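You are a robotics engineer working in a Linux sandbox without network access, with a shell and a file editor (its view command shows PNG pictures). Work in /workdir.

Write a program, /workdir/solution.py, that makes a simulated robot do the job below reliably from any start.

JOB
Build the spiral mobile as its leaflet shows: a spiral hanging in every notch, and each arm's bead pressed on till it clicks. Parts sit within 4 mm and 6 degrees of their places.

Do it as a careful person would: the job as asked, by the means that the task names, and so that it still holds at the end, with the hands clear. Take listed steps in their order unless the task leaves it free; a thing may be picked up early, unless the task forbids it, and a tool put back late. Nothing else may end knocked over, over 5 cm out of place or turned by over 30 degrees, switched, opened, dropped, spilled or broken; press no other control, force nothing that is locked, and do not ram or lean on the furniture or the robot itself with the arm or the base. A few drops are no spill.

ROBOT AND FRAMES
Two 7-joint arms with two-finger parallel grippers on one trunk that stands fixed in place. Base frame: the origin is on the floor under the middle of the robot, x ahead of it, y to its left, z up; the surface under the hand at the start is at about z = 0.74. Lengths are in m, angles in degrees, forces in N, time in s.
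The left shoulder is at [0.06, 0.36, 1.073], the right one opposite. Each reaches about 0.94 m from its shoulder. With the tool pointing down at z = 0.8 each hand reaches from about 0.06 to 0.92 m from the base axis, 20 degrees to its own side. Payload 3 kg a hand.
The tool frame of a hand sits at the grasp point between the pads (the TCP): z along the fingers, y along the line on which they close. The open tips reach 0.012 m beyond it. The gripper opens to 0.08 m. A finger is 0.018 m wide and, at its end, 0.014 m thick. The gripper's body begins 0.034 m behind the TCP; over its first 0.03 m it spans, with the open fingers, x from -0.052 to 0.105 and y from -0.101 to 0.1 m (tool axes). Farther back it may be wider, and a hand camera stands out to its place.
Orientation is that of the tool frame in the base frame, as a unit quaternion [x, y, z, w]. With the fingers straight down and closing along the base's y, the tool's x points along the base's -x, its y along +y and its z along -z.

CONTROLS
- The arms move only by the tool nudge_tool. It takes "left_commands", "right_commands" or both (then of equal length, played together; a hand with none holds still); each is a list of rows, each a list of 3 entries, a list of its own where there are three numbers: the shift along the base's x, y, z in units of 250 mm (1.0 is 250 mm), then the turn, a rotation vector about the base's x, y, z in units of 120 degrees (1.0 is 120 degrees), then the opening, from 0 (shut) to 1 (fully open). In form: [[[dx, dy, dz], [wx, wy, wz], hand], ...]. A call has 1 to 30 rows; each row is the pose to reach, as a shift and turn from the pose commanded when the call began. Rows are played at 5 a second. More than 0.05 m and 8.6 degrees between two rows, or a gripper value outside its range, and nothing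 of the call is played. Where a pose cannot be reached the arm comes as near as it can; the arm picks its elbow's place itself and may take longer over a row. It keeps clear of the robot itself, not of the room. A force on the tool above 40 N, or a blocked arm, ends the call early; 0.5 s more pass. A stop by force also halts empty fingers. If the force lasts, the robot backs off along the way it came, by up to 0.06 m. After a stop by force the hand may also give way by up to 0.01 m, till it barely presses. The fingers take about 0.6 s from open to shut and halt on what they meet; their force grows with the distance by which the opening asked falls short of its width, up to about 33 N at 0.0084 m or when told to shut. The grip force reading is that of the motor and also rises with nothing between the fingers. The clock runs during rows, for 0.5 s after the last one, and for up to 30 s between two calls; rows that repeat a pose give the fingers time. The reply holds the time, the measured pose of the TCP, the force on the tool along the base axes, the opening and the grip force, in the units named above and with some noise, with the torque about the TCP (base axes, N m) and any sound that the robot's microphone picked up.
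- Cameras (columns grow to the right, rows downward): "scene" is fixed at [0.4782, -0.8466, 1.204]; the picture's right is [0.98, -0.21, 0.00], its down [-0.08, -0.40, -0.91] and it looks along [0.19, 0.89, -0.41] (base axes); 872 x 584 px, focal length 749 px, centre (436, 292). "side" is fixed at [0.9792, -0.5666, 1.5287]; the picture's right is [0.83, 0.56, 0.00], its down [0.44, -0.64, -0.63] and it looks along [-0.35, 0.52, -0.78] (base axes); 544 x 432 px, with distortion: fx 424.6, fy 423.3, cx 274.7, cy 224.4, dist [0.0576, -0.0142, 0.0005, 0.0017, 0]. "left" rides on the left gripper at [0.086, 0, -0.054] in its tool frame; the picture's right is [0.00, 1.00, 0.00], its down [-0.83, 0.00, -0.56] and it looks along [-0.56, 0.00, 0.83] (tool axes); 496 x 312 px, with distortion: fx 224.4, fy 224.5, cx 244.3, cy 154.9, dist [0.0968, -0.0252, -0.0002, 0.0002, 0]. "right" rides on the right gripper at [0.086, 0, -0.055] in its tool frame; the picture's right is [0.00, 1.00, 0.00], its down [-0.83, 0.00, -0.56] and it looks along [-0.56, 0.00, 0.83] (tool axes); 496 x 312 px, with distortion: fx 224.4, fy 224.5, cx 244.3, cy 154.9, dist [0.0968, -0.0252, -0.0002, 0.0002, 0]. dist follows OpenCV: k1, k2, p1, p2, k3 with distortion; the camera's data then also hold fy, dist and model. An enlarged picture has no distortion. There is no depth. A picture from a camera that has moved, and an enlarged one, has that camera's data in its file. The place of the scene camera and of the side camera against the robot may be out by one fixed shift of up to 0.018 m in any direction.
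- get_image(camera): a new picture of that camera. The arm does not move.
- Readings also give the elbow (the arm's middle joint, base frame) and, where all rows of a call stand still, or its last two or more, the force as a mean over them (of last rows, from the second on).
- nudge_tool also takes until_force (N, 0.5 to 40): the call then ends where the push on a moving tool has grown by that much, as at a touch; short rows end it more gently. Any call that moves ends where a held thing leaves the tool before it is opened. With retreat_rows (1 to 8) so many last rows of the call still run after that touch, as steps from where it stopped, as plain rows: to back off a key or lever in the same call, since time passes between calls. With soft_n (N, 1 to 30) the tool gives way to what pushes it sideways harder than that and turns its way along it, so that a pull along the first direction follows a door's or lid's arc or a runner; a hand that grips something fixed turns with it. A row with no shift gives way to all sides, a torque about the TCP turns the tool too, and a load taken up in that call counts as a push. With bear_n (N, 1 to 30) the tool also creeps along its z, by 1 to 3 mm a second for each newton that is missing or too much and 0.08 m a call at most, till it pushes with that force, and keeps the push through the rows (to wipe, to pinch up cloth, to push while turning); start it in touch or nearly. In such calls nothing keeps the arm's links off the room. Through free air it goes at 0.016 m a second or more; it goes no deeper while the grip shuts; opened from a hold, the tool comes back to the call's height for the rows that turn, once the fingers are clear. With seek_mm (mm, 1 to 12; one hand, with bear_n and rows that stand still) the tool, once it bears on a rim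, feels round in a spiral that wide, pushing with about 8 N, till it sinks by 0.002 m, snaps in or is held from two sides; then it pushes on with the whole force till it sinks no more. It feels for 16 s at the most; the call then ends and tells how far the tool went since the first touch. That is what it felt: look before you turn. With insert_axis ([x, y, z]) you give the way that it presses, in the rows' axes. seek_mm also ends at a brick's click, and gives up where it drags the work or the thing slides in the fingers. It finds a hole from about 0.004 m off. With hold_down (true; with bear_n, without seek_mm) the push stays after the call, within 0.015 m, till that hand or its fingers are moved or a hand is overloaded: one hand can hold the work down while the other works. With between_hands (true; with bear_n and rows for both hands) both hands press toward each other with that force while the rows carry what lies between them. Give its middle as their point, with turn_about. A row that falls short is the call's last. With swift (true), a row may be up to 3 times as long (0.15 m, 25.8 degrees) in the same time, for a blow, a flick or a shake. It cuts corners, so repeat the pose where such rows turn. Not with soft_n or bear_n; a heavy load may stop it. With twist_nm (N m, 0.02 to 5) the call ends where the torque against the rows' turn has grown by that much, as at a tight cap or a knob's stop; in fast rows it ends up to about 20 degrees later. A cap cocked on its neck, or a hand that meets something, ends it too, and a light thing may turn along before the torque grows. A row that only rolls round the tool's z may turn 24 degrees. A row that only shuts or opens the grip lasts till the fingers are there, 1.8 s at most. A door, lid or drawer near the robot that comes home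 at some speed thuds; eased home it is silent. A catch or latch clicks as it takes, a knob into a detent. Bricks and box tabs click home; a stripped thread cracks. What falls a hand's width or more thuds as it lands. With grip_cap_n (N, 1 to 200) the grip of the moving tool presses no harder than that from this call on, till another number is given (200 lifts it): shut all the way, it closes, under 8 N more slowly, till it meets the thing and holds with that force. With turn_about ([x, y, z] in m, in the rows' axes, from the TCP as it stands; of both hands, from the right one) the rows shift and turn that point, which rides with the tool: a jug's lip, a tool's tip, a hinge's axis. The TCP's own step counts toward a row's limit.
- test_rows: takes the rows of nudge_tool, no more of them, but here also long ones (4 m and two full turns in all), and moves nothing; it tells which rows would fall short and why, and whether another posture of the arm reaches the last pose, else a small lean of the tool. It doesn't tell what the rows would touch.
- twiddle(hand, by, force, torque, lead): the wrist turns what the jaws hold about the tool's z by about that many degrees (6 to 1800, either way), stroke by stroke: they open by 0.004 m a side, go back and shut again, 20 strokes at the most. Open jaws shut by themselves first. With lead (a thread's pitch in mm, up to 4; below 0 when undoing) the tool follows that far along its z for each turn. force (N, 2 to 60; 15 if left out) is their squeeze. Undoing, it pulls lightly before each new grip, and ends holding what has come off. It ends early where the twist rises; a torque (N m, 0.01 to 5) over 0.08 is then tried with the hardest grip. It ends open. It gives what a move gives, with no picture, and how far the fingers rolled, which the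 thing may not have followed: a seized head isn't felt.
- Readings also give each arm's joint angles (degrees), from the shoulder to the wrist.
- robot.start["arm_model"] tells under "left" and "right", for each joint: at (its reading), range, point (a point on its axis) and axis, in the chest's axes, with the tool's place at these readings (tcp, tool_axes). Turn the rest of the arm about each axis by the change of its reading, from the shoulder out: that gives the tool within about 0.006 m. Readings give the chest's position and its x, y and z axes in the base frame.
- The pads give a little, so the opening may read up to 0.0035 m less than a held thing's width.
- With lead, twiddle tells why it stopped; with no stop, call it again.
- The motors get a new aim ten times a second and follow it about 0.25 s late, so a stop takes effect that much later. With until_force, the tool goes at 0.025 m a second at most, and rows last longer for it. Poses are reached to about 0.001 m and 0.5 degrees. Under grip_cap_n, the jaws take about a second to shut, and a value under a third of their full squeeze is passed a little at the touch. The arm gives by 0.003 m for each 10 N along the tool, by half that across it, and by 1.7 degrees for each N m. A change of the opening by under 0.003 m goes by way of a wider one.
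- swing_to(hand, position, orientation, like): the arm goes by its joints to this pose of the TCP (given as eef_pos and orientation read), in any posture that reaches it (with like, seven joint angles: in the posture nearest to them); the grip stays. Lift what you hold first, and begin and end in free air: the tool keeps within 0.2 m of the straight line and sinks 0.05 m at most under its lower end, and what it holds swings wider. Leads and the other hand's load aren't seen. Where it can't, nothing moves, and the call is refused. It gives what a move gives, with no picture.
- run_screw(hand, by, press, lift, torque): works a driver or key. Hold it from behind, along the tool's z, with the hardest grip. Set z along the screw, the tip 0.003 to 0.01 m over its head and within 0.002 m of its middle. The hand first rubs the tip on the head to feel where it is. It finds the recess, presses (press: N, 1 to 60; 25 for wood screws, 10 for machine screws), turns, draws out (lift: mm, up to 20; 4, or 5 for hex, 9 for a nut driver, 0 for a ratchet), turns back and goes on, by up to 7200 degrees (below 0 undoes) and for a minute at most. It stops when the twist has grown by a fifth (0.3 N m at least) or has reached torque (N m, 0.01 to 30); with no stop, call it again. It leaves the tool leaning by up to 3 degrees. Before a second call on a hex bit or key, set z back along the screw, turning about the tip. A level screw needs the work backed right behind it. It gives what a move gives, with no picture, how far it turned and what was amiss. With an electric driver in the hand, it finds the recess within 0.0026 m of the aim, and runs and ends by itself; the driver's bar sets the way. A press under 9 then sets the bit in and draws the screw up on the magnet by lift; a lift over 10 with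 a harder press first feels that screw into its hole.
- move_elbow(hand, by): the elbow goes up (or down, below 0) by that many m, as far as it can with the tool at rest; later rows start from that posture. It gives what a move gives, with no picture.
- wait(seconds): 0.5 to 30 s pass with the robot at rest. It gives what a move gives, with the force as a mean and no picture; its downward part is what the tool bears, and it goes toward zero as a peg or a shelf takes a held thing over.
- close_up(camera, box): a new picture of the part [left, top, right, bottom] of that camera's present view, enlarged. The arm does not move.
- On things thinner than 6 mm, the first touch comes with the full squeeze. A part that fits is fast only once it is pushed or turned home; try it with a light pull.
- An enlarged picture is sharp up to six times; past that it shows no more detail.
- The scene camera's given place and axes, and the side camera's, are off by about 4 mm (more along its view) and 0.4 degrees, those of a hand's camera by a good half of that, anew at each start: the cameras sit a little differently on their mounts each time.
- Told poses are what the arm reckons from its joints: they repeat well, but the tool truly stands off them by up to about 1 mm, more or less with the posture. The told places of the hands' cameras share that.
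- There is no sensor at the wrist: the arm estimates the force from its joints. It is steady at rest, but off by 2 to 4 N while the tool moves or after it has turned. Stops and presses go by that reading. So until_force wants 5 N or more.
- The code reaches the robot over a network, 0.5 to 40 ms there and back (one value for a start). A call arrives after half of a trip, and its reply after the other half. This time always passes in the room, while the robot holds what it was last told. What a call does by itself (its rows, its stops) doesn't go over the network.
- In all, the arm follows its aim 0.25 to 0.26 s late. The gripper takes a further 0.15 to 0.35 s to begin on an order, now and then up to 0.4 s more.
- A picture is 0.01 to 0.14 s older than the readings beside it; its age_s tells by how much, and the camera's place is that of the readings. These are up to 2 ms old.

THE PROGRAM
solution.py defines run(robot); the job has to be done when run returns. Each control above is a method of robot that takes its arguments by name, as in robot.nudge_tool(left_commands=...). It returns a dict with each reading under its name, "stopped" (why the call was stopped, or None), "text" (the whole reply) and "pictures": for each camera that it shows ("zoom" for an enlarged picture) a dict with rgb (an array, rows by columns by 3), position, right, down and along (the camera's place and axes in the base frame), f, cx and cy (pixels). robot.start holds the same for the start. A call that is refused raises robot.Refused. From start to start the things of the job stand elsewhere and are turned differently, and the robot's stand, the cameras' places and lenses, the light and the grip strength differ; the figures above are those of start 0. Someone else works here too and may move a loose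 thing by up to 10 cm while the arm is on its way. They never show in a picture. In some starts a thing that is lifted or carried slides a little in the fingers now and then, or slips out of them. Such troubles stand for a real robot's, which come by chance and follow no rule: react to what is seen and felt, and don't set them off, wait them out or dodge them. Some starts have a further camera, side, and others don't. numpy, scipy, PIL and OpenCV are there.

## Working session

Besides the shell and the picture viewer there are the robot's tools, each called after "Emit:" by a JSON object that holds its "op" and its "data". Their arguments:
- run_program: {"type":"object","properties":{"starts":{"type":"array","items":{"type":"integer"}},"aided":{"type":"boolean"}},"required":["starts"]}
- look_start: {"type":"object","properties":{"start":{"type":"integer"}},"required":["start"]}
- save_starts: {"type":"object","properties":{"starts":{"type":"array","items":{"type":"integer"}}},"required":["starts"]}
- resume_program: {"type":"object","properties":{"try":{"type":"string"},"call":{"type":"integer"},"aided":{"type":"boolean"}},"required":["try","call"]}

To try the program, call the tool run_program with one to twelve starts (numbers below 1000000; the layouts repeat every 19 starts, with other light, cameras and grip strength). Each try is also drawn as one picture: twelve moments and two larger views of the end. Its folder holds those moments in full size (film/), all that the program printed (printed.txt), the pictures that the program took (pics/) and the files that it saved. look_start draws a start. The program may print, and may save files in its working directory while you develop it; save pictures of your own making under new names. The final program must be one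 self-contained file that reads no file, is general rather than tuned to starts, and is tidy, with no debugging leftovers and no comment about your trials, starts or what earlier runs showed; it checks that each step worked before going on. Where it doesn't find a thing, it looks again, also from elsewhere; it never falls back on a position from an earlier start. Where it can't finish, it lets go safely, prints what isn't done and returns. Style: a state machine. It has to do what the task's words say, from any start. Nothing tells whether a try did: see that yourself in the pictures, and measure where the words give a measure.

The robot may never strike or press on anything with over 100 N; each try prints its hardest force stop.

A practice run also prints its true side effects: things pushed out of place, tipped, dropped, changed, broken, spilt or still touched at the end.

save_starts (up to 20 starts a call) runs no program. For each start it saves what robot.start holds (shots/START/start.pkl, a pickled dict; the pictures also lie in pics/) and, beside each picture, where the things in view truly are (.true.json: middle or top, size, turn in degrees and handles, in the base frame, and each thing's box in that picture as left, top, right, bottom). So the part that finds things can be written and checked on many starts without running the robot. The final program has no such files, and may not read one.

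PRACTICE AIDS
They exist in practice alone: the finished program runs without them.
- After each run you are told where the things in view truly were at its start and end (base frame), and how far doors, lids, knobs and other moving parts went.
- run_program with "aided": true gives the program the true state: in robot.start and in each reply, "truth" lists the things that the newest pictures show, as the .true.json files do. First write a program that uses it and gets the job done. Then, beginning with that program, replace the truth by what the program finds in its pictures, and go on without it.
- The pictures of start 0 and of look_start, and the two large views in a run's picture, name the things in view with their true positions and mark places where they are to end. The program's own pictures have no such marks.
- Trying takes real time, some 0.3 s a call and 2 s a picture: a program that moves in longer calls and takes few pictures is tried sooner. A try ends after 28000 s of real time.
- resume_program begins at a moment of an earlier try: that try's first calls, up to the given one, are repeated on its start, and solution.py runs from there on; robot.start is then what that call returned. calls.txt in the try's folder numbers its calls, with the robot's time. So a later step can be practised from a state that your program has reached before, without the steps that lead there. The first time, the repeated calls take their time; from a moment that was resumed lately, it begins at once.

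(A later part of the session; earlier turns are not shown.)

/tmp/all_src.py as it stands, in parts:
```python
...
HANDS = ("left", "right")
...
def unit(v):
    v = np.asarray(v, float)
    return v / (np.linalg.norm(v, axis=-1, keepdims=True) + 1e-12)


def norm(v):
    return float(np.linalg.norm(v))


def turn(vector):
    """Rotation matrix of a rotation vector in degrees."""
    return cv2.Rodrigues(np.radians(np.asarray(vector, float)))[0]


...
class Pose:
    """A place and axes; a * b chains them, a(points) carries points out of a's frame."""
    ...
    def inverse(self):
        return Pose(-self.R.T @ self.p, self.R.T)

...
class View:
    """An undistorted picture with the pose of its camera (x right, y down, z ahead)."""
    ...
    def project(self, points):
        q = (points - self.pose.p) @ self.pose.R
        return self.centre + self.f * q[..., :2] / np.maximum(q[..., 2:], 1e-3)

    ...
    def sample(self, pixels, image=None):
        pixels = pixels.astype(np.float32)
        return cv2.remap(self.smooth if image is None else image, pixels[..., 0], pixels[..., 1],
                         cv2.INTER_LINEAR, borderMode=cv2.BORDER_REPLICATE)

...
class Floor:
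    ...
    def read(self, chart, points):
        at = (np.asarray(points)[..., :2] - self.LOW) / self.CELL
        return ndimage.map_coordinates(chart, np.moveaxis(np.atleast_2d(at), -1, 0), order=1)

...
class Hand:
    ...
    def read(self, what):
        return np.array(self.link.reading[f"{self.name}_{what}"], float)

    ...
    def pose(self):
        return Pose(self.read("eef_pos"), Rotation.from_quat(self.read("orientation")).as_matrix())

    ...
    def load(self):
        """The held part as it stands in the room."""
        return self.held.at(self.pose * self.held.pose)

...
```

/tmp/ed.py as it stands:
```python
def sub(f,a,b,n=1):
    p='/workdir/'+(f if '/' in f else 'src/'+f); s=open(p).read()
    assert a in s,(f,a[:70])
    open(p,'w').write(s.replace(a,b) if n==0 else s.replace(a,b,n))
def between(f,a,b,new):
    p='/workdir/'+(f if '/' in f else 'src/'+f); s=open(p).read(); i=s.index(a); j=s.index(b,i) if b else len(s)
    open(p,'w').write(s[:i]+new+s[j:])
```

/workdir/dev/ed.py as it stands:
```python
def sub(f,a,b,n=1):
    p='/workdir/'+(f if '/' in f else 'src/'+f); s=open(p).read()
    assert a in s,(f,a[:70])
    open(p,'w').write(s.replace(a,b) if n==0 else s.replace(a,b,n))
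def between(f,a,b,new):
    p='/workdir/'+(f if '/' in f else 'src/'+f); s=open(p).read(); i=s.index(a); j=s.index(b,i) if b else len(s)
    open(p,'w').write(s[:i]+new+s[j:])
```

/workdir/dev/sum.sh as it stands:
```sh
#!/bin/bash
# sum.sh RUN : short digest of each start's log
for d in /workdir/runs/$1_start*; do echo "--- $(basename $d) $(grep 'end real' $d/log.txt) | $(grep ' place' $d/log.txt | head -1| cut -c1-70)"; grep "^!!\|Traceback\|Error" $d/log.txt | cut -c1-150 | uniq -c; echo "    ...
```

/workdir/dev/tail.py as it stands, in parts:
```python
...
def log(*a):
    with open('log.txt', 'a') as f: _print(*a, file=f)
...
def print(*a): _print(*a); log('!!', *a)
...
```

Emit:
{"op": "run_program", "data": {"starts": [3,6,7,9], "aided": true}}

```text
start 3: the program ran to its end; ended at 1433 s after 987 calls; force stops 0; side effects: none; picture: runs/025_start3/film.png
truly, at the start (base frame, m): mobile foot middle [0.632, 0.024, 0.755], turned 100.0 degrees; mobile post middle [0.651, -0.119, 0.749], turned -111.0 degrees; mobile hub middle [0.495, -0.155, 0.762], turned 123.0 degrees; mobile arm middle [0.685, -0.224, 0.76], turned -76.0 degrees; mobile spiral middle [0.498, 0.151, 0.754], turned -82.0 degrees; mobile spiral middle [0.711, 0.299, 0.754], turned -86.0 degrees; mobile arm middle [0.693, -0.259, 0.76], turned -76.0 degrees; mobile spiral middle [0.689, 0.234, 0.754], turned -83.0 degrees; mobile spiral middle [0.493, 0.24, 0.754], turned -98.0 degrees; mobile arm middle [0.702, -0.294, 0.76], turned -76.0 degrees; mobile spiral middle [0.506, 0.315, 0.754], turned -88.0 degrees; mobile spiral middle [0.689, 0.154, 0.754], turned -89.0 degrees; mobile arm middle [0.711, -0.329, 0.76], turned -76.0 degrees; mobile spiral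 middle [0.745, 0.376, 0.754], turned -74.0 degrees; mobile spiral middle [0.542, 0.405, 0.754], turned -66.0 degrees; end bead middle [0.776, -0.087, 0.749], turned -46.0 degrees
truly, at the end (base frame, m): mobile foot middle [0.67, -0.048, 0.755], turned 179.0 degrees; mobile post middle [0.671, -0.047, 0.835], turned -91.0 degrees; mobile hub middle [0.674, -0.047, 0.926], turned 179.0 degrees; mobile arm middle [0.743, -0.05, 0.928], turned 87.0 degrees; mobile spiral middle [0.733, -0.049, 0.863], turned 92.0 degrees; mobile spiral middle [0.773, -0.05, 0.859], turned 92.0 degrees; mobile arm middle [0.675, -0.116, 0.931], turned 0.0 degrees; mobile spiral middle [0.675, -0.105, 0.866], turned 1.0 degrees; mobile spiral middle [0.679, 0.048, 0.865], turned 175.0 degrees; mobile arm middle [0.438, -0.099, 0.753], turned -125.0 degrees; mobile spiral middle [0.493, -0.088, 0.754], turned 100.0 degrees; mobile spiral middle [0.449, -0.053, 0.754], turned -78.0 degrees; mobile arm middle [0.677, 0.021, 0.931], turned 176.0 degrees; mobile spiral middle [0.677, 0.009, 0.866], turned 175.0 degrees; mobile spiral middle [0.675, -0.147, 0.864], turned 1.0 degrees; end bead middle [0.561, -0.24, 0.749], turned 44.0 degrees
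Trouble with the hub on the post: the hub doesn't go home.
Trouble with the beads: the yellow bead didn't click.
Trouble with the beads: the yellow bead didn't click.
Trouble with the beads: an arm isn't where it should be.
Trouble with the beads: the yellow bead didn't sit right in the fingers.
Trouble with the beads: an arm isn't where it should be.
Trouble with the beads: an arm isn't where it should be.
Trouble with the beads: the yellow bead didn't sit right in the fingers.
Trouble with the beads: an arm isn't where it should be.
Trouble with the beads: an arm isn't where it should be.
Not done: the beads; standing the mobile upright.

start 6: the program ran to its end; ended at 1652 s after 1147 calls; force stops 0; side effects: none; picture: runs/025_start6/film.png
truly, at the start (base frame, m): mobile foot middle [0.605, 0.137, 0.755], turned -98.0 degrees; mobile post middle [0.694, -0.008, 0.749], turned -71.0 degrees; mobile hub middle [0.477, -0.209, 0.762], turned -112.0 degrees; mobile arm middle [0.658, -0.114, 0.76], turned -95.0 degrees; mobile spiral middle [0.495, 0.258, 0.754], turned -89.0 degrees; mobile spiral middle [0.737, 0.4, 0.754], turned -98.0 degrees; mobile arm middle [0.654, -0.15, 0.76], turned -95.0 degrees; mobile spiral middle [0.699, 0.336, 0.754], turned -90.0 degrees; mobile spiral middle [0.512, 0.329, 0.754], turned -85.0 degrees; mobile arm middle [0.651, -0.186, 0.76], turned -95.0 degrees; mobile spiral middle [0.56, 0.394, 0.754], turned -89.0 degrees; mobile spiral middle [0.716, 0.283, 0.754], turned -89.0 degrees; mobile arm middle [0.648, -0.222, 0.76], turned -95.0 degrees; mobile spiral middle [0.732, 0.509, 0.754], turned -99.0 degrees; mobile spiral middle [0.548, 0.469, 0.754], turned -74.0 degrees; end bead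 middle [0.744, 0.135, 0.749], turned -168.0 degrees
truly, at the end (base frame, m): mobile foot middle [0.638, 0.072, 0.755], turned 179.0 degrees; mobile post middle [0.638, 0.072, 0.835], turned 90.0 degrees; mobile hub middle [0.638, 0.072, 0.926], turned -89.0 degrees; mobile arm middle [0.568, 0.071, 0.931], turned -90.0 degrees; mobile spiral middle [0.58, 0.071, 0.866], turned -91.0 degrees; mobile spiral middle [0.85, 0.203, 0.81], turned -176.0 degrees; mobile arm middle [0.635, 0.144, 0.931], turned -178.0 degrees; mobile spiral middle [0.636, 0.132, 0.866], turned -178.0 degrees; mobile spiral middle [0.641, -0.028, 0.863], turned 1.0 degrees; mobile arm middle [0.708, 0.073, 0.931], turned 90.0 degrees; mobile spiral middle [0.639, 0.013, 0.866], turned 2.0 degrees; mobile spiral middle [0.716, 0.283, 0.754], turned -89.0 degrees; mobile arm middle [0.64, 0.001, 0.931], turned 1.0 degrees; mobile spiral middle [0.697, 0.073, 0.866], turned 90.0 degrees; mobile spiral middle [0.548, 0.469, 0.754], turned -74.0 degrees; end bead middle [0.599, 0.28, 0.749], turned -167.0 degrees
Trouble with the post in the foot: the post isn't where it was seen.
Trouble with the outer spirals: the green spiral slipped out of the left hand.
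Trouble with the outer spirals: the green spiral slipped out of the left hand.
Trouble with the outer spirals: no green spiral is to be seen.
Trouble with the outer spirals: no green spiral is to be seen.
Trouble with the outer spirals: no green spiral is to be seen.
Trouble with the outer spirals: no green spiral is to be seen.
Trouble with the outer spirals: no green spiral is to be seen.
Trouble with the outer spirals: no green spiral is to be seen.
Trouble with the outer spirals: no green spiral is to be seen.
Not done: the outer spirals; the beads; standing the mobile upright.

start 7: the program ran to its end; ended at 2040 s after 1312 calls; force stops 0; side effects: none; picture: runs/025_start7/film.png
truly, at the start (base frame, m): mobile foot middle [0.728, 0.04, 0.755], turned 90.0 degrees; mobile post middle [0.668, -0.059, 0.749], turned -92.0 degrees; mobile hub middle [0.459, -0.192, 0.762], turned 30.0 degrees; mobile arm middle [0.77, -0.126, 0.76], turned -65.0 degrees; mobile spiral middle [0.497, 0.159, 0.754], turned -92.0 degrees; mobile spiral middle [0.707, 0.353, 0.754], turned -93.0 degrees; mobile arm middle [0.785, -0.158, 0.76], turned -65.0 degrees; mobile spiral middle [0.724, 0.29, 0.754], turned -92.0 degrees; mobile spiral middle [0.503, 0.263, 0.754], turned -112.0 degrees; mobile arm middle [0.8, -0.191, 0.76], turned -65.0 degrees; mobile spiral middle [0.511, 0.352, 0.754], turned -96.0 degrees; mobile spiral middle [0.697, 0.167, 0.754], turned -98.0 degrees; mobile arm middle [0.816, -0.224, 0.76], turned -65.0 degrees; mobile spiral middle [0.709, 0.461, 0.754], turned -83.0 degrees; mobile spiral middle [0.525, 0.455, 0.754], turned -80.0 degrees; end bead middle [0.513, 0.005, 0.749], turned -144.0 degrees
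truly, at the end (base frame, m): mobile foot middle [0.612, -0.009, 0.755], turned 88.0 degrees; mobile post middle [0.612, -0.009, 0.835], turned 89.0 degrees; mobile hub middle [0.612, -0.009, 0.926], turned 0.0 degrees; mobile arm middle [0.61, -0.078, 0.931], turned -2.0 degrees; mobile spiral middle [0.611, -0.067, 0.866], turned -2.0 degrees; mobile spiral middle [0.61, -0.107, 0.864], turned -1.0 degrees; mobile arm middle [0.543, -0.01, 0.931], turned -90.0 degrees; mobile spiral middle [0.554, -0.009, 0.866], turned -88.0 degrees; mobile spiral middle [0.711, -0.009, 0.864], turned 90.0 degrees; mobile arm middle [0.612, 0.06, 0.931], turned 179.0 degrees; mobile spiral middle [0.612, 0.048, 0.866], turned 180.0 degrees; mobile spiral middle [0.613, 0.087, 0.864], turned 180.0 degrees; mobile arm middle [0.68, -0.009, 0.931], turned 89.0 degrees; mobile spiral middle [0.668, -0.009, 0.866], turned 91.0 degrees; mobile spiral middle [0.514, -0.01, 0.864], turned -86.0 degrees; end bead middle [0.609, -0.138, 0.928], turned -180.0 degrees
Trouble with the hub on the post: the hub slipped out of the right hand.
Trouble with the outer spirals: the purple spiral slipped out of the left hand.
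Trouble with the beads: the blue bead didn't sit right in the fingers.
Trouble with the beads: the blue bead didn't sit right in the fingers.
Trouble with the beads: the blue bead didn't sit right in the fingers.
Trouble with the beads: the blue bead didn't sit right in the fingers.
Trouble with the beads: the green bead didn't sit right in the fingers.
Trouble with the beads: the purple bead didn't sit right in the fingers.
Trouble with the beads: the purple bead didn't sit right in the fingers.
Trouble with the beads: the purple bead didn't sit right in the fingers.
Trouble with the beads: the purple bead didn't click.
Trouble with the beads: the purple bead didn't sit right in the fingers.
The mobile is built.

start 9: the program ran to its end; ended at 2093 s after 1352 calls; force stops 3, the hardest at 40 N; side effects: none; picture: runs/025_start9/film.png
truly, at the start (base frame, m): mobile foot middle [0.673, -0.001, 0.755], turned -78.0 degrees; mobile post middle [0.657, -0.198, 0.749], turned -90.0 degrees; mobile hub middle [0.504, -0.305, 0.762], turned 156.0 degrees; mobile arm middle [0.662, -0.242, 0.76], turned -86.0 degrees; mobile spiral middle [0.533, 0.125, 0.754], turned -85.0 degrees; mobile spiral middle [0.691, 0.249, 0.754], turned -94.0 degrees; mobile arm middle [0.665, -0.278, 0.76], turned -86.0 degrees; mobile spiral middle [0.703, 0.18, 0.754], turned -86.0 degrees; mobile spiral middle [0.518, 0.195, 0.754], turned -89.0 degrees; mobile arm middle [0.667, -0.314, 0.76], turned -86.0 degrees; mobile spiral middle [0.494, 0.255, 0.754], turned -86.0 degrees; mobile spiral middle [0.699, 0.12, 0.754], turned -90.0 degrees; mobile arm middle [0.669, -0.35, 0.76], turned -86.0 degrees; mobile spiral middle [0.687, 0.335, 0.754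], turned -95.0 degrees; mobile spiral middle [0.511, 0.356, 0.754], turned -117.0 degrees; end bead middle [0.478, -0.399, 0.749], turned -167.0 degrees
truly, at the end (base frame, m): mobile foot middle [0.647, -0.068, 0.755], turned -91.0 degrees; mobile post middle [0.647, -0.068, 0.835], turned 179.0 degrees; mobile hub middle [0.647, -0.068, 0.926], turned -179.0 degrees; mobile arm middle [0.647, -0.137, 0.931], turned -1.0 degrees; mobile spiral middle [0.647, -0.125, 0.866], turned 1.0 degrees; mobile spiral middle [0.647, -0.165, 0.864], turned 0.0 degrees; mobile arm middle [0.579, -0.069, 0.931], turned -90.0 degrees; mobile spiral middle [0.59, -0.069, 0.866], turned -86.0 degrees; mobile spiral middle [0.758, -0.067, 0.855], turned 92.0 degrees; mobile arm middle [0.647, 0.001, 0.931], turned 180.0 degrees; mobile spiral middle [0.647, -0.01, 0.866], turned -180.0 degrees; mobile spiral middle [0.646, 0.03, 0.864], turned -180.0 degrees; mobile arm middle [0.727, -0.068, 0.925], turned 88.0 degrees; mobile spiral middle [0.717, -0.068, 0.862], turned 97.0 degrees; mobile spiral middle [0.549, -0.07, 0.864], turned -80.0 degrees; end bead middle [0.647, -0.197, 0.928], turned -179.0 degrees
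Trouble with the beads: the blue bead didn't sit right in the fingers.
Trouble with the beads: the blue bead didn't sit right in the fingers.
Trouble with the beads: the blue bead didn't sit right in the fingers.
Trouble with the beads: the blue bead didn't click.
Trouble with the beads: the blue bead didn't sit right in the fingers.
Trouble with the beads: the blue bead didn't click.
Trouble with the beads: the green bead didn't sit right in the fingers.
Trouble with the beads: the green bead didn't sit right in the fingers.
Trouble with the beads: the green bead didn't sit right in the fingers.
Trouble with the beads: the green bead didn't sit right in the fingers.
Trouble with the beads: the green bead didn't sit right in the fingers.
The mobile is built.
```

```bash
cd /workdir; dev/sum.sh 025 | grep -v "^.*!! Trouble"; for s in 3 7 9; do echo "-- $s"; grep "inspect<come_to_arm<press_bead" runs/025_start$s/log.txt | sed 's/inspect<come_to_arm<press_bead//; s/yaw=[-0-9.]* //; s/r=\[[^]]*\]//; s/| true [sa].*//' | cut -c1-130; done
```

```text
--- 025_start3 end real 1280 calls 987 cpu 54 |    place [ 0.67 -0.05  0.77] foot [0.6304 0.0219 0.77  ] 4.73007815486
      1 !! Not done: the beads; standing the mobile upright.
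    rings: -0.4 0.1 0.2 -0.2 1.0 0.0 -0.7 0.9  relays: 2 seeks: 1
--- 025_start6 end real 1106 calls 1147 cpu 80 |    place [0.64 0.07 0.77] foot [0.6039 0.1354 0.77  ] -4.6123152078720
      1 !! Not done: the outer spirals; the beads; standing the mobile upright.
    rings: 0.1 0.6 0.5 0.4 0.2  relays: 1 seeks: 1
--- 025_start7 end real 1936 calls 1312 cpu 76 |    place [ 0.61 -0.01  0.77] foot [0.7292 0.0387 0.77  ] -0.2177582434
      1 !! The mobile is built.
    rings: 0.3 -0.3 0.9 0.3 0.0 0.2 0.5 0.9  relays: 2 seeks: 0
--- 025_start9 end real 1990 calls 1352 cpu 71 |    place [ 0.65 -0.07  0.77] foot [ 0.673  -0.0013  0.77  ] 5.41262300
      1 !! The mobile is built.
    rings: 1.7 0.3 0.7 1.1 -0.8 1.4 1.9 0.8  relays: 4 seeks: 2
-- 3
   fit 111  sup=0.26 p=[ 0.4789 -0.0503  0.9187] d=[-0.2 -0.  -0.6]  
   fit 112  sup=0.48 p=[ 0.4808 -0.0509  0.9152] d=[-3.7  0.6  1.3]  
   fit 115  sup=0.62 p=[ 0.4789 -0.0472  0.9147] d=[-0.2  0.2 -1.6]  
   fit 116  sup=0.65 p=[ 0.4799 -0.0472  0.9127] d=[-2.2  0.2 -0.6]  
   fit 119  sup=0.50 p=[ 0.478  -0.0441  0.9143] d=[-0.2  0.4 -0.2]  
   fit 120  sup=0.39 p=[ 0.4785 -0.0442  0.9135] d=[-1.   0.4  0.2]  
   fit 124  sup=0.29 p=[ 0.4785 -0.0434  0.918 ] d=[-0.1  0.  -0. ]  
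   fit 125  sup=0.20 p=[ 0.4785 -0.0435  0.9188] d=[ 0.8  0.1 -0. ]  
   fit 128  sup=0.25 p=[ 0.4782 -0.0434  0.9189] d=[ 0.1  0.1 -1.2]  
   fit 129  sup=0.45 p=[ 0.4799 -0.0442  0.915 ] d=[-3.9  0.9  0.5]  
   fit 132  sup=0.59 p=[ 0.4792 -0.0448  0.9155] d=[ 0.   0.  -0.5]  
   fit 133  sup=0.71 p=[ 0.4784 -0.0449  0.9168] d=[ 1.3  0.2 -1.3]  
   fit 137  sup=0.38 p=[ 0.48   -0.0426  0.9179] d=[-0.1  0.2 -1. ]  
   fit 138  sup=0.48 p=[ 0.4812 -0.0436  0.9146] d=[-3.4  1.2  0.2]  
   fit 141  sup=0.20 p=[ 0.4788 -0.0434  0.9184] d=[-0.1  0.  -0.7]  
   fit 142  sup=0.61 p=[ 0.4797 -0.0445  0.9163] d=[-2.2  1.2  0.2]  
   fit 145  sup=0.68 p=[ 0.4799 -0.0434  0.9166] d=[ 0.   0.1 -0.8]  
   fit 146  sup=0.42 p=[ 0.4821 -0.044   0.9135] d=[-3.1  0.7  1.3]  
-- 7
   fit 111  sup=0.48 p=[ 0.4231 -0.0109  0.9186] d=[0.1 0.3 0.4]  
   fit 112  sup=0.64 p=[ 0.4248 -0.0113  0.9157] d=[-2.8  0.7  2.1]  
   fit 118  sup=0.38 p=[ 0.4233 -0.011   0.9181] d=[0.1 0.1 1. ]  
   fit 119  sup=0.35 p=[ 0.4235 -0.0112  0.9176] d=[-0.4  0.3  1.2]  
   fit 122  sup=0.24 p=[ 0.423  -0.0104  0.9187] d=[0.2 0.1 1.2]  
   fit 123  sup=0.43 p=[ 0.4226 -0.0109  0.9195] d=[0.9 0.5 0.8]  
   fit 126  sup=0.30 p=[ 0.4226 -0.011   0.9184] d=[ 0.  -0.1  0.8]  
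   fit 127  sup=0.50 p=[ 0.4255 -0.0116  0.9133] d=[-5.1  0.6  3.7]  
   fit 130  sup=0.10 p=[ 0.4224 -0.0105  0.9187] d=[-0.  -0.  -0.1]  
   fit 131  sup=0.54 p=[ 0.4258 -0.0113  0.9125] d=[-6.2  0.7  3.3]  
   fit 134  sup=0.19 p=[ 0.4222 -0.0107  0.9186] d=[0.2 0.1 1. ]  
   fit 135  sup=0.45 p=[ 0.4228 -0.0111  0.9176] d=[-0.8  0.5  1.6]  
   fit 141  sup=0.20 p=[ 0.4254 -0.0092  0.9205] d=[ 0.3 -0.   2.4]  | true bead err=[ 2.4 -0.2  1.5] yaw=91.0 tilt=95
   fit 142  sup=0.42 p=[ 0.4251 -0.0094  0.9212] d=[1.1 0.2 2.1]  | true bead err=[ 2.1 -0.4  2.2] yaw=91.0 tilt=95
   fit 145  sup=0.10 p=[ 0.4252 -0.0085  0.9196] d=[0.3 0.  1.7]  | true bead err=[3.2 0.5 0.6] yaw=93.0 tilt=98
   fit 146  sup=0.50 p=[ 0.4267 -0.0096  0.9178] d=[-1.5  1.2  3.2]  | true bead err=[ 4.7 -0.6 -1.2] yaw=93.0 tilt=98
   fit 152  sup=0.29 p=[ 0.4238 -0.011   0.9186] d=[0.1 0.2 0.5]  
   fit 153  sup=0.57 p=[ 0.4276 -0.0114  0.9119] d=[-6.6  0.6  4.3]  
   fit 156  sup=0.22 p=[ 0.4232 -0.0094  0.9189] d=[ 0.2 -0.   1.2]  
   fit 157  sup=0.38 p=[ 0.4226 -0.0101  0.9194] d=[0.7 0.7 0.6]  
   fit 160  sup=0.05 p=[ 0.4236 -0.0092  0.9189] d=[ 0.2 -0.1  1.4]  
   fit 161  sup=0.57 p=[ 0.4276 -0.0103  0.9112] d=[-7.5  0.9  5.4]  
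   fit 164  sup=0.27 p=[ 0.4247 -0.0107  0.9191] d=[ 0.3 -0.   2.2]  
   fit 165  sup=0.52 p=[ 0.4239 -0.0107  0.9205] d=[ 1.7 -0.   1.4]  
   fit 168  sup=0.21 p=[ 0.4222 -0.0082  0.9197] d=[-0.2 -0.2 -1.6]  
   fit 169  sup=0.33 p=[ 0.4223 -0.0091  0.9186] d=[-1.3  0.7 -1.5]  
   fit 172  sup=0.25 p=[ 0.4234 -0.0085  0.9197] d=[ 0.2 -0.   1.3]  
   fit 173  sup=0.46 p=[ 0.4245 -0.0094  0.9175] d=[-1.9  0.8  2.4]  
-- 9
   fit 108  sup=0.61 p=[ 0.4596 -0.0714  0.9204] d=[ 0.2 -0.  -0.8]  
   fit 109  sup=0.72 p=[ 0.4594 -0.0714  0.9206] d=[ 0.4 -0.1 -0.9]  
   fit 115  sup=0.33 p=[ 0.4583 -0.0701  0.9197] d=[-0.1 -0.1 -1.4]  
   fit 116  sup=0.43 p=[ 0.4602 -0.07    0.9153] d=[-4.4 -0.2  0.5]  
   fit 119  sup=0.14 p=[ 0.4586 -0.0701  0.9193] d=[-0.1  0.  -0.6]  
   fit 120  sup=0.24 p=[ 0.4581 -0.07    0.9186] d=[-0.8 -0.  -1.1]  
   fit 123  sup=0.05 p=[ 0.4592 -0.07    0.9185] d=[ 0.1 -0.   0.2]  
   fit 124  sup=0.33 p=[ 0.4678 -0.0705  0.9168] d=[-1.6  0.5  8.8]  
   fit 127  sup=0.19 p=[ 0.4583 -0.0697  0.9187] d=[-0.1  0.  -1.2]  
   fit 128  sup=0.45 p=[ 0.4605 -0.0695  0.9145] d=[-4.3 -0.1  1. ]  
   fit 131  sup=0.36 p=[ 0.4597 -0.0643  0.9135] d=[-0.1  0.2 -0.2]  
   fit 132  sup=0.56 p=[ 0.4625 -0.064   0.9084] d=[-5.2 -0.1  2.6]  
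   fit 135  sup=0.32 p=[ 0.4582 -0.0662  0.9188] d=[-0.1  0.  -0.2]  
   fit 136  sup=0.59 p=[ 0.4597 -0.0658  0.9146] d=[-4.3 -0.4  1.3]  
   fit 140  sup=0.25 p=[ 0.4583 -0.0647  0.9188] d=[-0.   0.1 -0.5]  
   fit 141  sup=0.50 p=[ 0.4599 -0.0642  0.9142] d=[-4.6 -0.5  1. ]  
   fit 148  sup=0.16 p=[ 0.4606 -0.07    0.9207] d=[-0.2  0.1 -0.7]  | true bead err=[ 1.6 -0.  -0.3] yaw=94.0 tilt=105
   fit 149  sup=0.39 p=[ 0.4623 -0.0698  0.9186] d=[-2.3 -0.2  1. ]  | true bead err=[ 3.3  0.2 -2.4] yaw=94.0 tilt=105
   fit 152  sup=0.29 p=[ 0.466  -0.0699  0.9226] d=[ 1.5 -0.   5.5]  | true bead err=[ 2.   0.1 -1.4] yaw=96.0 tilt=105
   fit 153  sup=0.56 p=[ 0.4671 -0.0699  0.9219] d=[ 0.8 -0.   6.6]  | true bead err=[ 3.1  0.1 -2.1] yaw=96.0 tilt=105
   fit 156  sup=0.39 p=[ 0.4599 -0.0698  0.9202] d=[-0.1  0.1 -0.3]  | true bead err=[ 1.9  0.2 -0.8] yaw=96.0 tilt=105
   fit 157  sup=0.44 p=[ 0.4599 -0.0696  0.92  ] d=[-0.3 -0.1 -0.3]  | true bead err=[ 1.9  0.4 -1. ] yaw=96.0 tilt=105
   fit 160  sup=0.28 p=[ 0.4603 -0.0693  0.9198] d=[-0.1  0.  -0.5]  | true bead err=[ 1.3  0.7 -0.2] yaw=96.0 tilt=105
   fit 161  sup=0.42 p=[ 0.4612 -0.0692  0.9185] d=[-1.4 -0.1  0.4]  | true bead err=[ 2.2  0.8 -1.5] yaw=96.0 tilt=105
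   fit 164  sup=0.30 p=[ 0.4652 -0.0699  0.9222] d=[ 1.1 -0.1  4.1]  | true bead err=[ 2.2  0.1 -1.8] yaw=96.0 tilt=105
   fit 165  sup=0.48 p=[ 0.466  -0.0699  0.9217] d=[ 0.7 -0.1  4.8]  | true bead err=[ 3.   0.1 -2.3] yaw=96.0 tilt=105
   fit 168  sup=0.53 p=[ 0.4599 -0.0697  0.9215] d=[-0.3  0.1 -1. ]  | true bead err=[ 0.9  0.3 -0.5] yaw=97.0 tilt=105
   fit 169  sup=0.56 p=[ 0.4607 -0.0695  0.9201] d=[-1.6 -0.1 -0.3]  | true bead err=[ 1.7  0.5 -1.9] yaw=97.0 tilt=105
   fit 175  sup=0.29 p=[ 0.4585 -0.0707  0.9188] d=[-0.  -0.1  0. ]  
   fit 176  sup=0.62 p=[ 0.4595 -0.0704  0.9172] d=[-1.6 -0.4  1. ]  
```

```bash
cd /workdir; python3 - <<'EOF'
import cv2,numpy as np
L=[('3',111),('3',112),('7',111),('7',141),('7',153),('9',108),('9',148),('9',152),('9',168)]
ims=[cv2.imread(f'runs/025_start{s}/f{n:03d}.jpg')[:,:496] for s,n in L]
cv2.imwrite('/tmp/m.png',np.vstack([np.hstack(ims[i:i+3]) for i in range(0,9,3)]))
EOF
```

```text
(no output)
```

View /tmp/m.png

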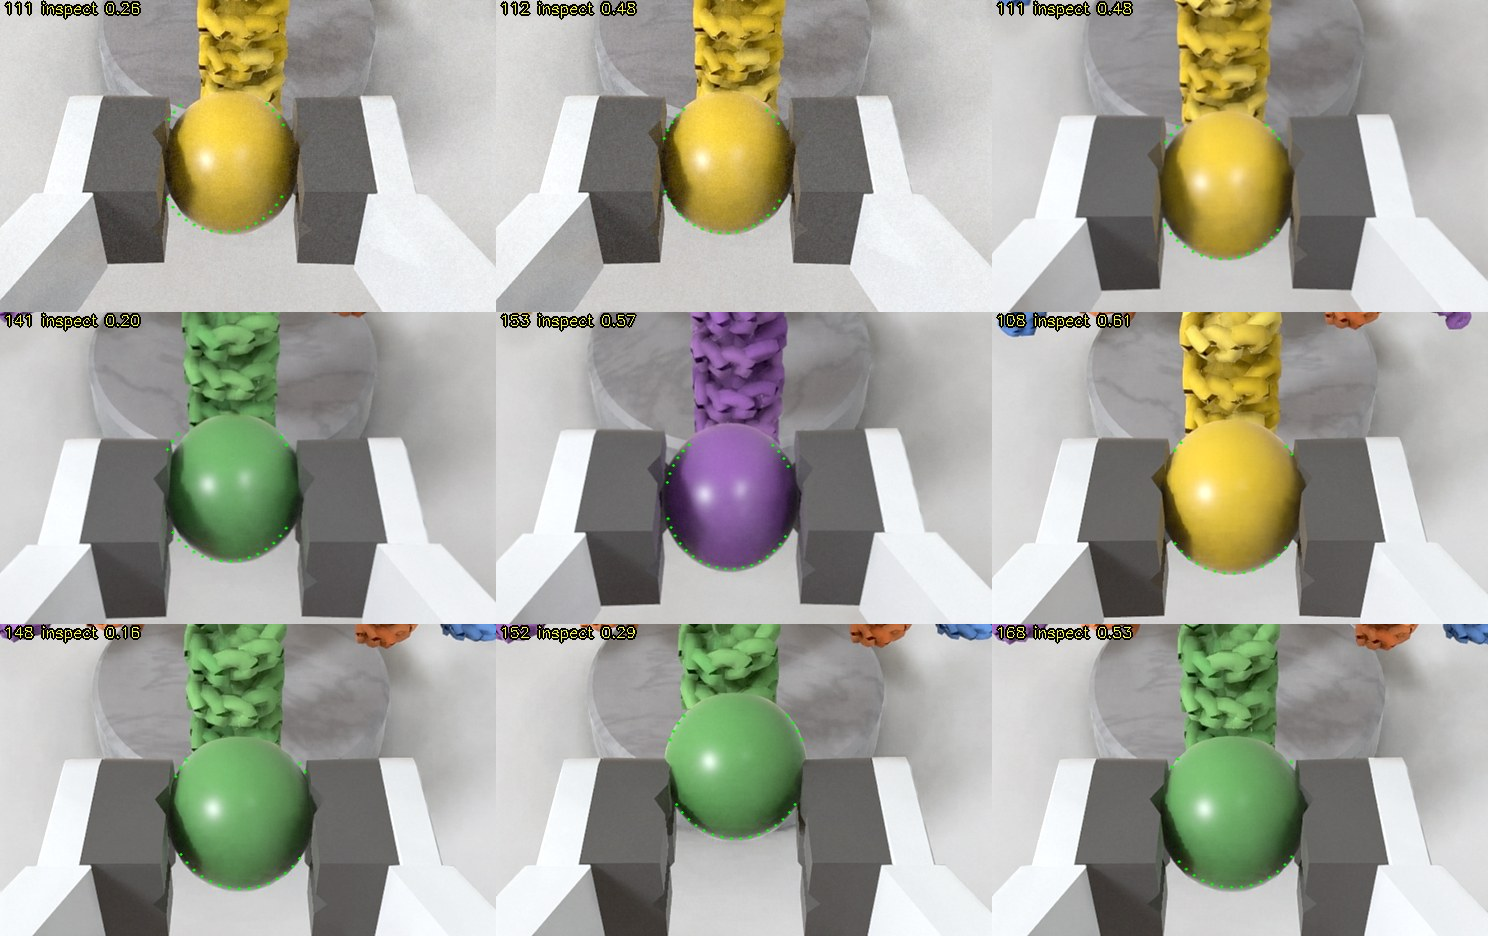

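```bash
cd /workdir; python3 - <<'EOF'
import json,glob,collections
S=collections.defaultdict(collections.Counter)
for f in glob.glob('shots/*/pics/*.true.json'):
    d=json.load(open(f)); d=d if isinstance(d,list) else d.get('things',d)
    for t in d:
        S[t['name']][tuple(t['size'])]+=1
for k,v in S.items(): print(k,v.most_common(5))
EOF
for s in 3 7 9; do echo -n "$s: "; grep "grip<take" runs/025_start$s/log.txt | grep "press_bead\|relay" | sed 's/.* o=\([0-9.]*\).*/\1/' | awk '$1<0.021{printf "%s ",$1}'; echo; done; grep "mount" runs/025_start[379]/log.txt | cut -c1-150
```

```text
mobile foot [((0.14, 0.14, 0.03), 156)]
mobile post [((0.018, 0.018, 0.178), 156)]
mobile hub [((0.056, 0.056, 0.044), 156)]
mobile arm [((0.008, 0.008, 0.121), 624)]
mobile spiral [((0.035, 0.028, 0.148), 1248)]
end bead [((0.02, 0.02, 0.017), 156)]
3: 0.0189 0.0189 0.0189 0.018 0.018 0.018 0.018 
7: 0.0187 0.018 0.018 0.019 0.0185 0.018 0.018 0.018 0.018 0.018 0.019 0.0189 0.018 0.018 0.0189 
9: 0.0181 0.0189 0.0178 0.0181 0.0178 0.0178 0.0178 0.0178 0.0178 0.0181 0.0187 0.0181 0.0181 0.0178 0.0178 0.0178 0.0178 
runs/025_start3/log.txt:   mount [ 1.6111 -1.0667 -1.8259] [-0.0425 -0.019  -0.189 ] [1.2238 1.122  1.0348]
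runs/025_start3/log.txt:   mount [-1.642   0.2474  1.7498] [-0.0279 -0.0865 -0.2109] [1.0884 1.039  0.9496]
runs/025_start7/log.txt:   mount [ 0.8989 -2.8295  1.0556] [0.0391 0.0728 0.0048] [1.301  1.2864 1.2412]
runs/025_start7/log.txt:   mount [-2.3674  0.4869  2.9017] [-0.0082 -0.0999 -0.0907] [0.9757 0.9448 0.8914]
runs/025_start9/log.txt:   mount [-0.2815 -1.5671  0.7317] [-0.     -0.023  -0.0017] [1.3434 1.2583 1.1418]
runs/025_start9/log.txt:   mount [ 0.1848  0.1889 -2.9241] [-0.0214 -0.0494 -0.0646] [1.1746 1.178  1.0877]
```

```bash
cd /workdir; ls runs/025_start9/pics | tail -4; cat runs/025_start9/pics/$(ls runs/025_start9/pics | grep json | grep -v true | tail -1) | tr -d ' \n' | cut -c1-400; echo; cat dev/lib.py | head -40; grep -n -B3 -A1 "fit 168 " runs/025_start9/log.txt | cut -c1-170
```

```text
984_zoom.json
984_zoom.png
996_zoom.json
996_zoom.png
{"position":[0.7337,-0.0696,1.0872],"right":[-0.0138,-0.9999,0.0015],"down":[-0.8286,0.0123,0.5597],"along":[-0.5597,0.0064,-0.8287],"f":548.1,"cx":248.9,"cy":213.2,"age_s":0.031}

import glob,pickle,sys,os,json
_src=''.join(open(f).read() for f in sorted(glob.glob('/workdir/src/*.py')))
open('/tmp/all_src.py','w').write(_src)
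exec(compile(_src,'/tmp/all_src.py','exec'))
np.set_printoptions(precision=4,suppress=True,linewidth=200)
def draw(view,rows=None,scale=1,gamma=0.7,text=None,mask=False):
    im=np.clip(view.rgb/np.percentile(view.rgb,99.5),0,1)**gamma*255
    im=im.astype('u1')[...,::-1].copy()
    if mask:
        cs,_=cv2.findContours(view.finger_mask(),cv2.RETR_LIST,cv2.CHAIN_APPROX_NONE); cv2.drawContours(im,cs,-1,(255,255,0),1)
    im=cv2.resize(im,None,fx=scale,fy=scale,interpolation=cv2.INTER_CUBIC if scale>=1 else cv2.INTER_AREA)
    if rows is not None:
        for r,col in zip(rows if isinstance(rows,list) else [rows],((0,255,0),(0,0,255),(255,0,0),(255,0,255))):
            if r.shape[1]>3: r=r[(r[:,15]>0)]
            r=r[view.shows(r[:,:3])]
            for u in view.project(r[:,:3]): cv2.circle(im,tuple(int(a) for a in ((u+0.5)*scale-0.5)*16),14,col,-1,cv2.LINE_AA,4)
    if text: cv2.putText(im,text,(3,13),0,0.45,(0,0,0),3); cv2.putText(im,text,(3,13),0,0.45,(0,255,255),1)
    return im
def sheet(ims,cols,path='/tmp/m.png'):
    h=max(i.shape[0] for i in ims); w=max(i.shape[1] for i in ims); out=[]
    for i in ims:
        c=np.zeros((h,w,3),'u1'); c[:i.shape[0],:i.shape[1]]=i; out.append(c)
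    while len(out)%cols: out.append(np.zeros((h,w,3),'u1'))
    cv2.imwrite(path,np.vstack([np.hstack(out[i:i+cols]) for i in range(0,len(out),cols)]))
1382-[1266] t=1959 swing l swing<swing_over<travel<travel p=[0.4704, -0.0143, 1.0137] F=[-4.9, 2.4, -5.0] o=0.0178 q=[66, 8, -6, 134, -95, 70, -28]  
1383-[1267] t=1960 swing l swing<swing_over<travel<travel p=[0.4525, -0.0693, 0.9586] F=[-6.4, 3.0, -5.2] o=0.0178 q=[74, 20, -9, 133, -111, 76, -24]  
1384-[1268] t=1962 nudge l step<go<travel<travel p=[0.4522, -0.0697, 0.9191] F=[0.3, 0.3, 0.9] o=0.0178 q=[75, 26, -10, 130, -110, 77, -20]  
1385:   fit 168 inspect<come_to_arm<press_bead sup=0.53 p=[ 0.4599 -0.0697  0.9215] yaw=-178.9 d=[-0.3  0.1 -1. ] r=[ 0. -0. -0.] | true bead err=[ 0.9  0.3 -0.5] yaw=97.
1386-   fit 169 inspect<come_to_arm<press_bead sup=0.56 p=[ 0.4607 -0.0695  0.9201] yaw=-178.9 d=[-1.6 -0.1 -0.3] r=[ 0.3 -0.4 -0.1] | true bead err=[ 1.7  0.5 -1.9] yaw=
```

```bash
cd /workdir; cat >> dev/lib.py <<'EOF'

import re
def run_fits(run,pat):
    """(fit number, log line, View of the last picture before it, tool pose guess) from a run's log and pics"""
    d=f'/workdir/runs/{run}'; L=open(d+'/log.txt').read().split('\n'); mounts=[]; out=[]; last={}
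    for i,l in enumerate(L):
        if l.startswith('   mount'):
            a=[np.array(x.split(),float) for x in re.findall(r'\[([^\]]*)\]',l)]; mounts.append((Pose(a[0]/1000,turn(a[1])),a[2]))
        m=re.match(r'\[(\d+)\] t=\S+ \w+ (\w) .* o=(\S+) ',l)
        if m: n=int(m[1]); last[m[2]]=float(m[3])
        if l.startswith('   fit') and re.search(pat,l):
            if out and out[-1][3]==n: continue
            out.append((int(l.split()[1]),l,dict(last),n))
    return out,mounts
def run_view(run,n,hand,mounts,opening=None):
    d=f'/workdir/runs/{run}/pics/{n:03d}_zoom'; c=json.load(open(d+'.json')); c['rgb']=cv2.imread(d+'.png')[...,::-1]
    lens=pickle.load(open(f'/workdir/shots/{int(run.split("start")[1])%39}/start.pkl','rb'))
    cam=Pose(lens[hand+'_eef_pos'],Rotation.from_quat(lens[hand+'_orientation']).as_matrix()).inverse()*View(lens['pictures'][hand]).pose
    tool=View(c).pose*cam.inverse(); m,w=mounts[HANDS.index(hand)]
    return View(c,m,w,tool,opening)
EOF
cat > /tmp/b1.py <<'EOF'
exec(open('/workdir/dev/lib.py').read())
ims=[]
for run in ('025_start3','025_start7','025_start9'):
    F,M=run_fits(run,'inspect<come_to_arm<press_bead')
    for k,l,o,n in F:
        v=run_view(run,n+1,'left',M,o['l']); c=v.project(v.tool([0,0,.007])); s=v.f/norm(v.tool([0,0,.007])-v.pose.p)
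        # lower boundary: strongest drop in brightness going inward
        ang=np.radians(np.arange(35,146,3)); rr=np.arange(.6,1.4,.004)*s*.01
        P=c+np.stack([np.cos(ang),np.sin(ang)],1)[:,None]*rr[None,:,None]
        im=v.sample(P); g=np.diff(im.min(2),axis=1); r=rr[np.argmax(cv2.blur(g,(5,1)),1)]
        pts=c+np.stack([np.cos(ang),np.sin(ang)],1)*r[:,None]
        rays=unit(np.c_[(pts-v.centre)/v.f,np.ones(len(pts))])@v.pose.R.T
        w=np.ones(len(rays))
        for _ in range(10):
            a=np.linalg.lstsq(rays*w[:,None],w,rcond=None)[0]; res=(rays@a-1); w=1/(1+(res/(2*np.median(abs(res))))**2)
        half=np.arccos(1/norm(a)); d=v.tool.R.T@unit(a); e=v.tool.inverse()(v.pose.p); t=-e[0]/d[0]
        print(run[-1],k,o['l'],'if x=0: y,z',((e+d*t)[1:]*1000).round(1),'r',round(t*np.sin(half)*1000,2),' if r=10:',((e+d*.01/np.sin(half))*1000).round(1))
EOF
python3 /tmp/b1.py
```

```text
Traceback (most recent call last):
  File "/tmp/b1.py", line 6, in <module>
    v=run_view(run,n+1,'left',M,o['l']); c=v.project(v.tool([0,0,.007])); s=v.f/norm(v.tool([0,0,.007])-v.pose.p)
  File "<string>", line 40, in run_view
FileNotFoundError: [Errno 2] No such file or directory: '/workdir/runs/025_start3/pics/696_zoom.json'
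```

```bash
cd /workdir; ls runs/025_start3/pics | grep png | sort -n | sed -n '150,175p' | tr '\n' ' '; ls runs/025_start3/pics | grep -c png; grep -B2 "fit 111 " runs/025_start3/log.txt | cut -c1-80; sed -n 692,699p runs/025_start3/calls.txt
```

```text
649_zoom.png 650_zoom.png 659_zoom.png 670_zoom.png 677_zoom.png 678_zoom.png 689_zoom.png 700_zoom.png 707_zoom.png 709_zoom.png 711_zoom.png 719_zoom.png 722_zoom.png 723_zoom.png 731_zoom.png 732_zoom.png 743_zoom.png 751_zoom.png 753_zoom.png 756_zoom.png 769_zoom.png 777_zoom.png 779_zoom.png 781_zoom.png 793_zoom.png 803_zoom.png 205
[694] t=971 swing l swing<swing_over<travel<travel p=[0.3825, -0.019, 0.9021] F=
[695] t=972 swing l swing<swing_over<travel<travel p=[0.4733, -0.0504, 0.9187] F
   fit 111 inspect<come_to_arm<press_bead sup=0.26 p=[ 0.4789 -0.0503  0.9187] y
692 966.0 s nudge_tool
693 968.7 s swing_to
694 971.0 s swing_to
695 972.2 s swing_to
696 972.2 s close_up
697 973.4 s nudge_tool
698 973.4 s close_up
699 974.9 s nudge_tool
```

```bash
cd /workdir; python3 - <<'EOF'
exec(open('/workdir/dev/ed.py').read())
sub('dev/lib.py',"    d=f'/workdir/runs/{run}/pics/{n:03d}_zoom';","""    k=[int(l.split()[0]) for l in open(f'/workdir/runs/{run}/calls.txt') if 'close_up' in l].index(n)
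    d=sorted(glob.glob(f'/workdir/runs/{run}/pics/*_zoom.png'),key=lambda f:int(f.split('/')[-1].split('_')[0]))[k][:-4];""")
EOF
grep -c close_up runs/025_start3/calls.txt; ls runs/025_start3/pics | grep -c zoom.png; python3 /tmp/b1.py
```

```text
201
201
3 111 0.0189 if x=0: y,z [0.3 6. ] r 10.08  if r=10: [0.7 0.3 5.5]
3 115 0.018 if x=0: y,z [0.2 6.5] r 11.37  if r=10: [10.6  0.3 -0.9]
3 119 0.018 if x=0: y,z [0.2 6.8] r 11.51  if r=10: [11.5  0.3 -1.4]
3 124 0.018 if x=0: y,z [0.3 6.5] r 10.0  if r=10: [0.  0.3 6.5]
3 128 0.018 if x=0: y,z [0.3 5.7] r 10.1  if r=10: [0.9 0.3 5.1]
3 132 0.018 if x=0: y,z [0.3 5.6] r 10.03  if r=10: [0.2 0.3 5.4]
3 137 0.018 if x=0: y,z [0.3 5.9] r 10.12  if r=10: [1.  0.3 5.2]
3 141 0.018 if x=0: y,z [0.3 5.8] r 10.15  if r=10: [1.3 0.3 4.9]
3 145 0.018 if x=0: y,z [0.3 5.8] r 10.09  if r=10: [0.8 0.3 5.3]
7 111 0.018 if x=0: y,z [0.1 5.7] r 9.69  if r=10: [-2.8  0.1  7.5]
7 118 0.019 if x=0: y,z [0.1 5.6] r 9.73  if r=10: [-2.4  0.1  7.1]
7 122 0.018 if x=0: y,z [0.1 5.8] r 9.82  if r=10: [-1.6  0.1  6.9]
7 126 0.018 if x=0: y,z [0.1 5.5] r 9.76  if r=10: [-2.1  0.1  6.9]
7 130 0.018 if x=0: y,z [0.1 4.8] r 9.54  if r=10: [-4.2  0.1  7.6]
7 134 0.018 if x=0: y,z [0.1 5.3] r 9.69  if r=10: [-2.8  0.1  7.2]
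7 141 0.018 if x=0: y,z [0.1 8.9] r 9.6  if r=10: [-3.6  0.1 11.4]
7 145 0.018 if x=0: y,z [0.1 8.2] r 9.86  if r=10: [-1.2  0.1  9.1]
7 152 0.019 if x=0: y,z [0.1 6. ] r 9.65  if r=10: [-3.2  0.1  8.1]
7 156 0.0189 if x=0: y,z [0.1 5.5] r 9.7  if r=10: [-2.7  0.1  7.3]
7 160 0.018 if x=0: y,z [0.1 5.9] r 9.78  if r=10: [-2.   0.1  7.2]
7 164 0.018 if x=0: y,z [0.1 6.7] r 9.51  if r=10: [-4.5  0.1  9.7]
7 168 0.018 if x=0: y,z [0.1 4.8] r 9.56  if r=10: [-4.   0.1  7.4]
7 172 0.0189 if x=0: y,z [0.2 6.8] r 9.86  if r=10: [-1.2  0.2  7.6]
9 108 0.0178 if x=0: y,z [-0.4  7.3] r 10.3  if r=10: [ 2.5 -0.4  5.5]
9 115 0.0181 if x=0: y,z [-0.3  6.9] r 11.6  if r=10: [11.8 -0.3 -1.4]
9 119 0.0178 if x=0: y,z [-0.2  7.5] r 12.0  if r=10: [14.3 -0.3 -2.7]
9 123 0.0176 if x=0: y,z [-0.4  9.8] r 9.22  if r=10: [-7.2 -0.4 15.2]
9 127 0.0178 if x=0: y,z [-0.2  7.4] r 12.02  if r=10: [14.4 -0.3 -2.8]
9 131 0.0178 if x=0: y,z [-0.3  8. ] r 12.47  if r=10: [16.9 -0.3 -4.1]
9 135 0.0178 if x=0: y,z [-0.3  6.9] r 11.61  if r=10: [11.9 -0.4 -1.5]
9 140 0.0178 if x=0: y,z [-0.3  7. ] r 11.68  if r=10: [12.3 -0.4 -1.7]
9 148 0.0187 if x=0: y,z [-0.4  8.1] r 10.29  if r=10: [ 2.4 -0.4  6.4]
9 152 0.0176 if x=0: y,z [-0.7 -1.5] r 3.67  if r=10: [-147.3   -1.1   87.6]
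9 156 0.0178 if x=0: y,z [-0.4  8.1] r 10.37  if r=10: [ 3.1 -0.4  5.9]
9 160 0.0178 if x=0: y,z [-0.4  7.8] r 10.19  if r=10: [ 1.6 -0.4  6.6]
9 164 0.0176 if x=0: y,z [-0.5  0.6] r 3.65  if r=10: [-149.    -0.6   94.4]
9 168 0.0178 if x=0: y,z [-0.5  8.2] r 10.39  if r=10: [ 3.2 -0.5  5.8]
9 175 0.0178 if x=0: y,z [-0.4  5.3] r 10.23  if r=10: [ 1.9 -0.4  4. ]
```

```bash
cd /workdir; for s in 6 7; do echo "--- $s"; grep -B9 "^!! .*slipped" runs/025_start$s/log.txt | grep -v "trouble in\|   fit" | sed 's/<wrapped//g; s/F=\[[^]]*\]//; s/<travel<travel//; s/<swing_over//' | cut -c1-250; done
```

```text
--- 6
[540] t=745 swing l swing p=[0.7494, 0.3951, 0.8642]  o=0.0799 q=[-14, 40, 13, 93, -10, 48, -184]  
[543] t=747 nudge l grip<take<fetch<hang p=[0.7494, 0.3952, 0.8643]  o=0.0461 q=[-14, 40, 13, 93, -10, 48, -184]  
[544] t=748 nudge l step<go<take<fetch p=[0.7489, 0.3961, 0.8136]  o=0.0461 q=[-13, 45, 12, 93, -12, 44, -183]  
[545] t=751 nudge l step<go<take<fetch p=[0.7492, 0.3957, 0.754]  o=0.0461 q=[-12, 51, 10, 90, -12, 39, -184]  
[546] t=753 nudge l grip<take<fetch<hang p=[0.7493, 0.3957, 0.754]  o=0.0273 q=[-12, 51, 10, 90, -12, 39, -183]  
[547] t=755 nudge l step<go<leaving<take p=[0.7492, 0.3964, 0.8034]  o=0.0 q=[-13, 46, 11, 92, -12, 43, -184] stopped in row 5 (left hand): the held thing left the tool; the commanded pose is now the  
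!! Trouble with the outer spirals: the green spiral slipped out of the left hand.
--
[562] t=777 nudge l grip<take<fetch<hang p=[0.753, 0.3939, 0.8642]  o=0.0461 q=[-13, 40, 12, 92, -10, 49, -184]  
[563] t=779 nudge l step<go<take<fetch p=[0.7544, 0.3943, 0.8138]  o=0.0461 q=[-13, 46, 11, 91, -11, 45, -184]  
[564] t=782 nudge l step<go<take<fetch p=[0.7545, 0.393, 0.7532]  o=0.0461 q=[-12, 52, 11, 88, -13, 41, -184]  
[565] t=784 nudge l grip<take<fetch<hang p=[0.7543, 0.3933, 0.7532]  o=0.0272 q=[-12, 52, 11, 88, -13, 40, -184]  
[566] t=786 nudge l step<go<leaving<take p=[0.7542, 0.394, 0.8041]  o=0.0272 q=[-13, 47, 12, 91, -12, 44, -183]  
== turn_to [180] real=500
[567] t=789 swing l swing p=[0.7289, 0.1279, 1.0983]  o=0.0 q=[5, 20, 24, 97, -55, 56, -154] stopped (left hand): the held thing left the tool; the commanded pose is now the measured  ['stopped (left hand): the held thing left the tool; the commanded
!! Trouble with the outer spirals: the green spiral slipped out of the left hand.
--- 7
[73] t=117 swing r swing p=[0.4589, -0.193, 0.8812]  o=0.0796 q=[26, 1, -3, 150, 0, 28, -7]  
[76] t=118 nudge r grip<take<fetch<set_hub p=[0.4591, -0.1928, 0.8811]  o=0.0796 q=[26, 1, -3, 150, 0, 28, -7]  
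[77] t=119 nudge r step<go<take<fetch p=[0.4598, -0.1916, 0.8311]  o=0.0796 q=[26, 10, -2, 150, 1, 20, -8]  
[78] t=122 nudge r step<go<take<fetch p=[0.46, -0.1918, 0.771]  o=0.0796 q=[24, 21, -1, 148, 2, 11, -9]  
[79] t=124 nudge r grip<take<fetch<set_hub p=[0.46, -0.1919, 0.7712]  o=0.0559 q=[24, 21, -1, 148, 2, 12, -9]  
[80] t=126 nudge r step<go<leaving<take p=[0.4593, -0.1918, 0.8204]  o=0.0 q=[25, 12, -2, 150, 1, 18, -8] stopped in row 5 (right hand): the held thing left the tool; the commanded pose is now the 
!! Trouble with the hub on the post: the hub slipped out of the right hand.
--
[578] t=808 swing l swing p=[0.5357, 0.4569, 0.8642]  o=0.0801 q=[-14, 11, 2, 140, -2, 29, -181]  
[581] t=810 nudge l grip<take<fetch<hang p=[0.536, 0.4571, 0.864]  o=0.0461 q=[-14, 11, 2, 140, -2, 29, -181]  
[582] t=811 nudge l step<go<take<fetch p=[0.5373, 0.456, 0.8135]  o=0.0461 q=[-17, 19, 5, 140, -4, 22, -179]  
[583] t=814 nudge l step<go<take<fetch p=[0.5372, 0.4558, 0.7532]  o=0.0461 q=[-16, 28, 4, 137, -6, 14, -177]  
[584] t=816 nudge l grip<take<fetch<hang p=[0.5369, 0.4557, 0.7533]  o=0.0272 q=[-16, 28, 3, 137, -6, 15, -176]  
[585] t=818 nudge l step<go<leaving<take p=[0.5367, 0.455, 0.8039]  o=0.0 q=[-17, 20, 5, 140, -6, 20, -177] stopped in row 5 (left hand): the held thing left the tool; the commanded pose is now the  
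!! Trouble with the outer spirals: the purple spiral slipped out of the left hand.
```

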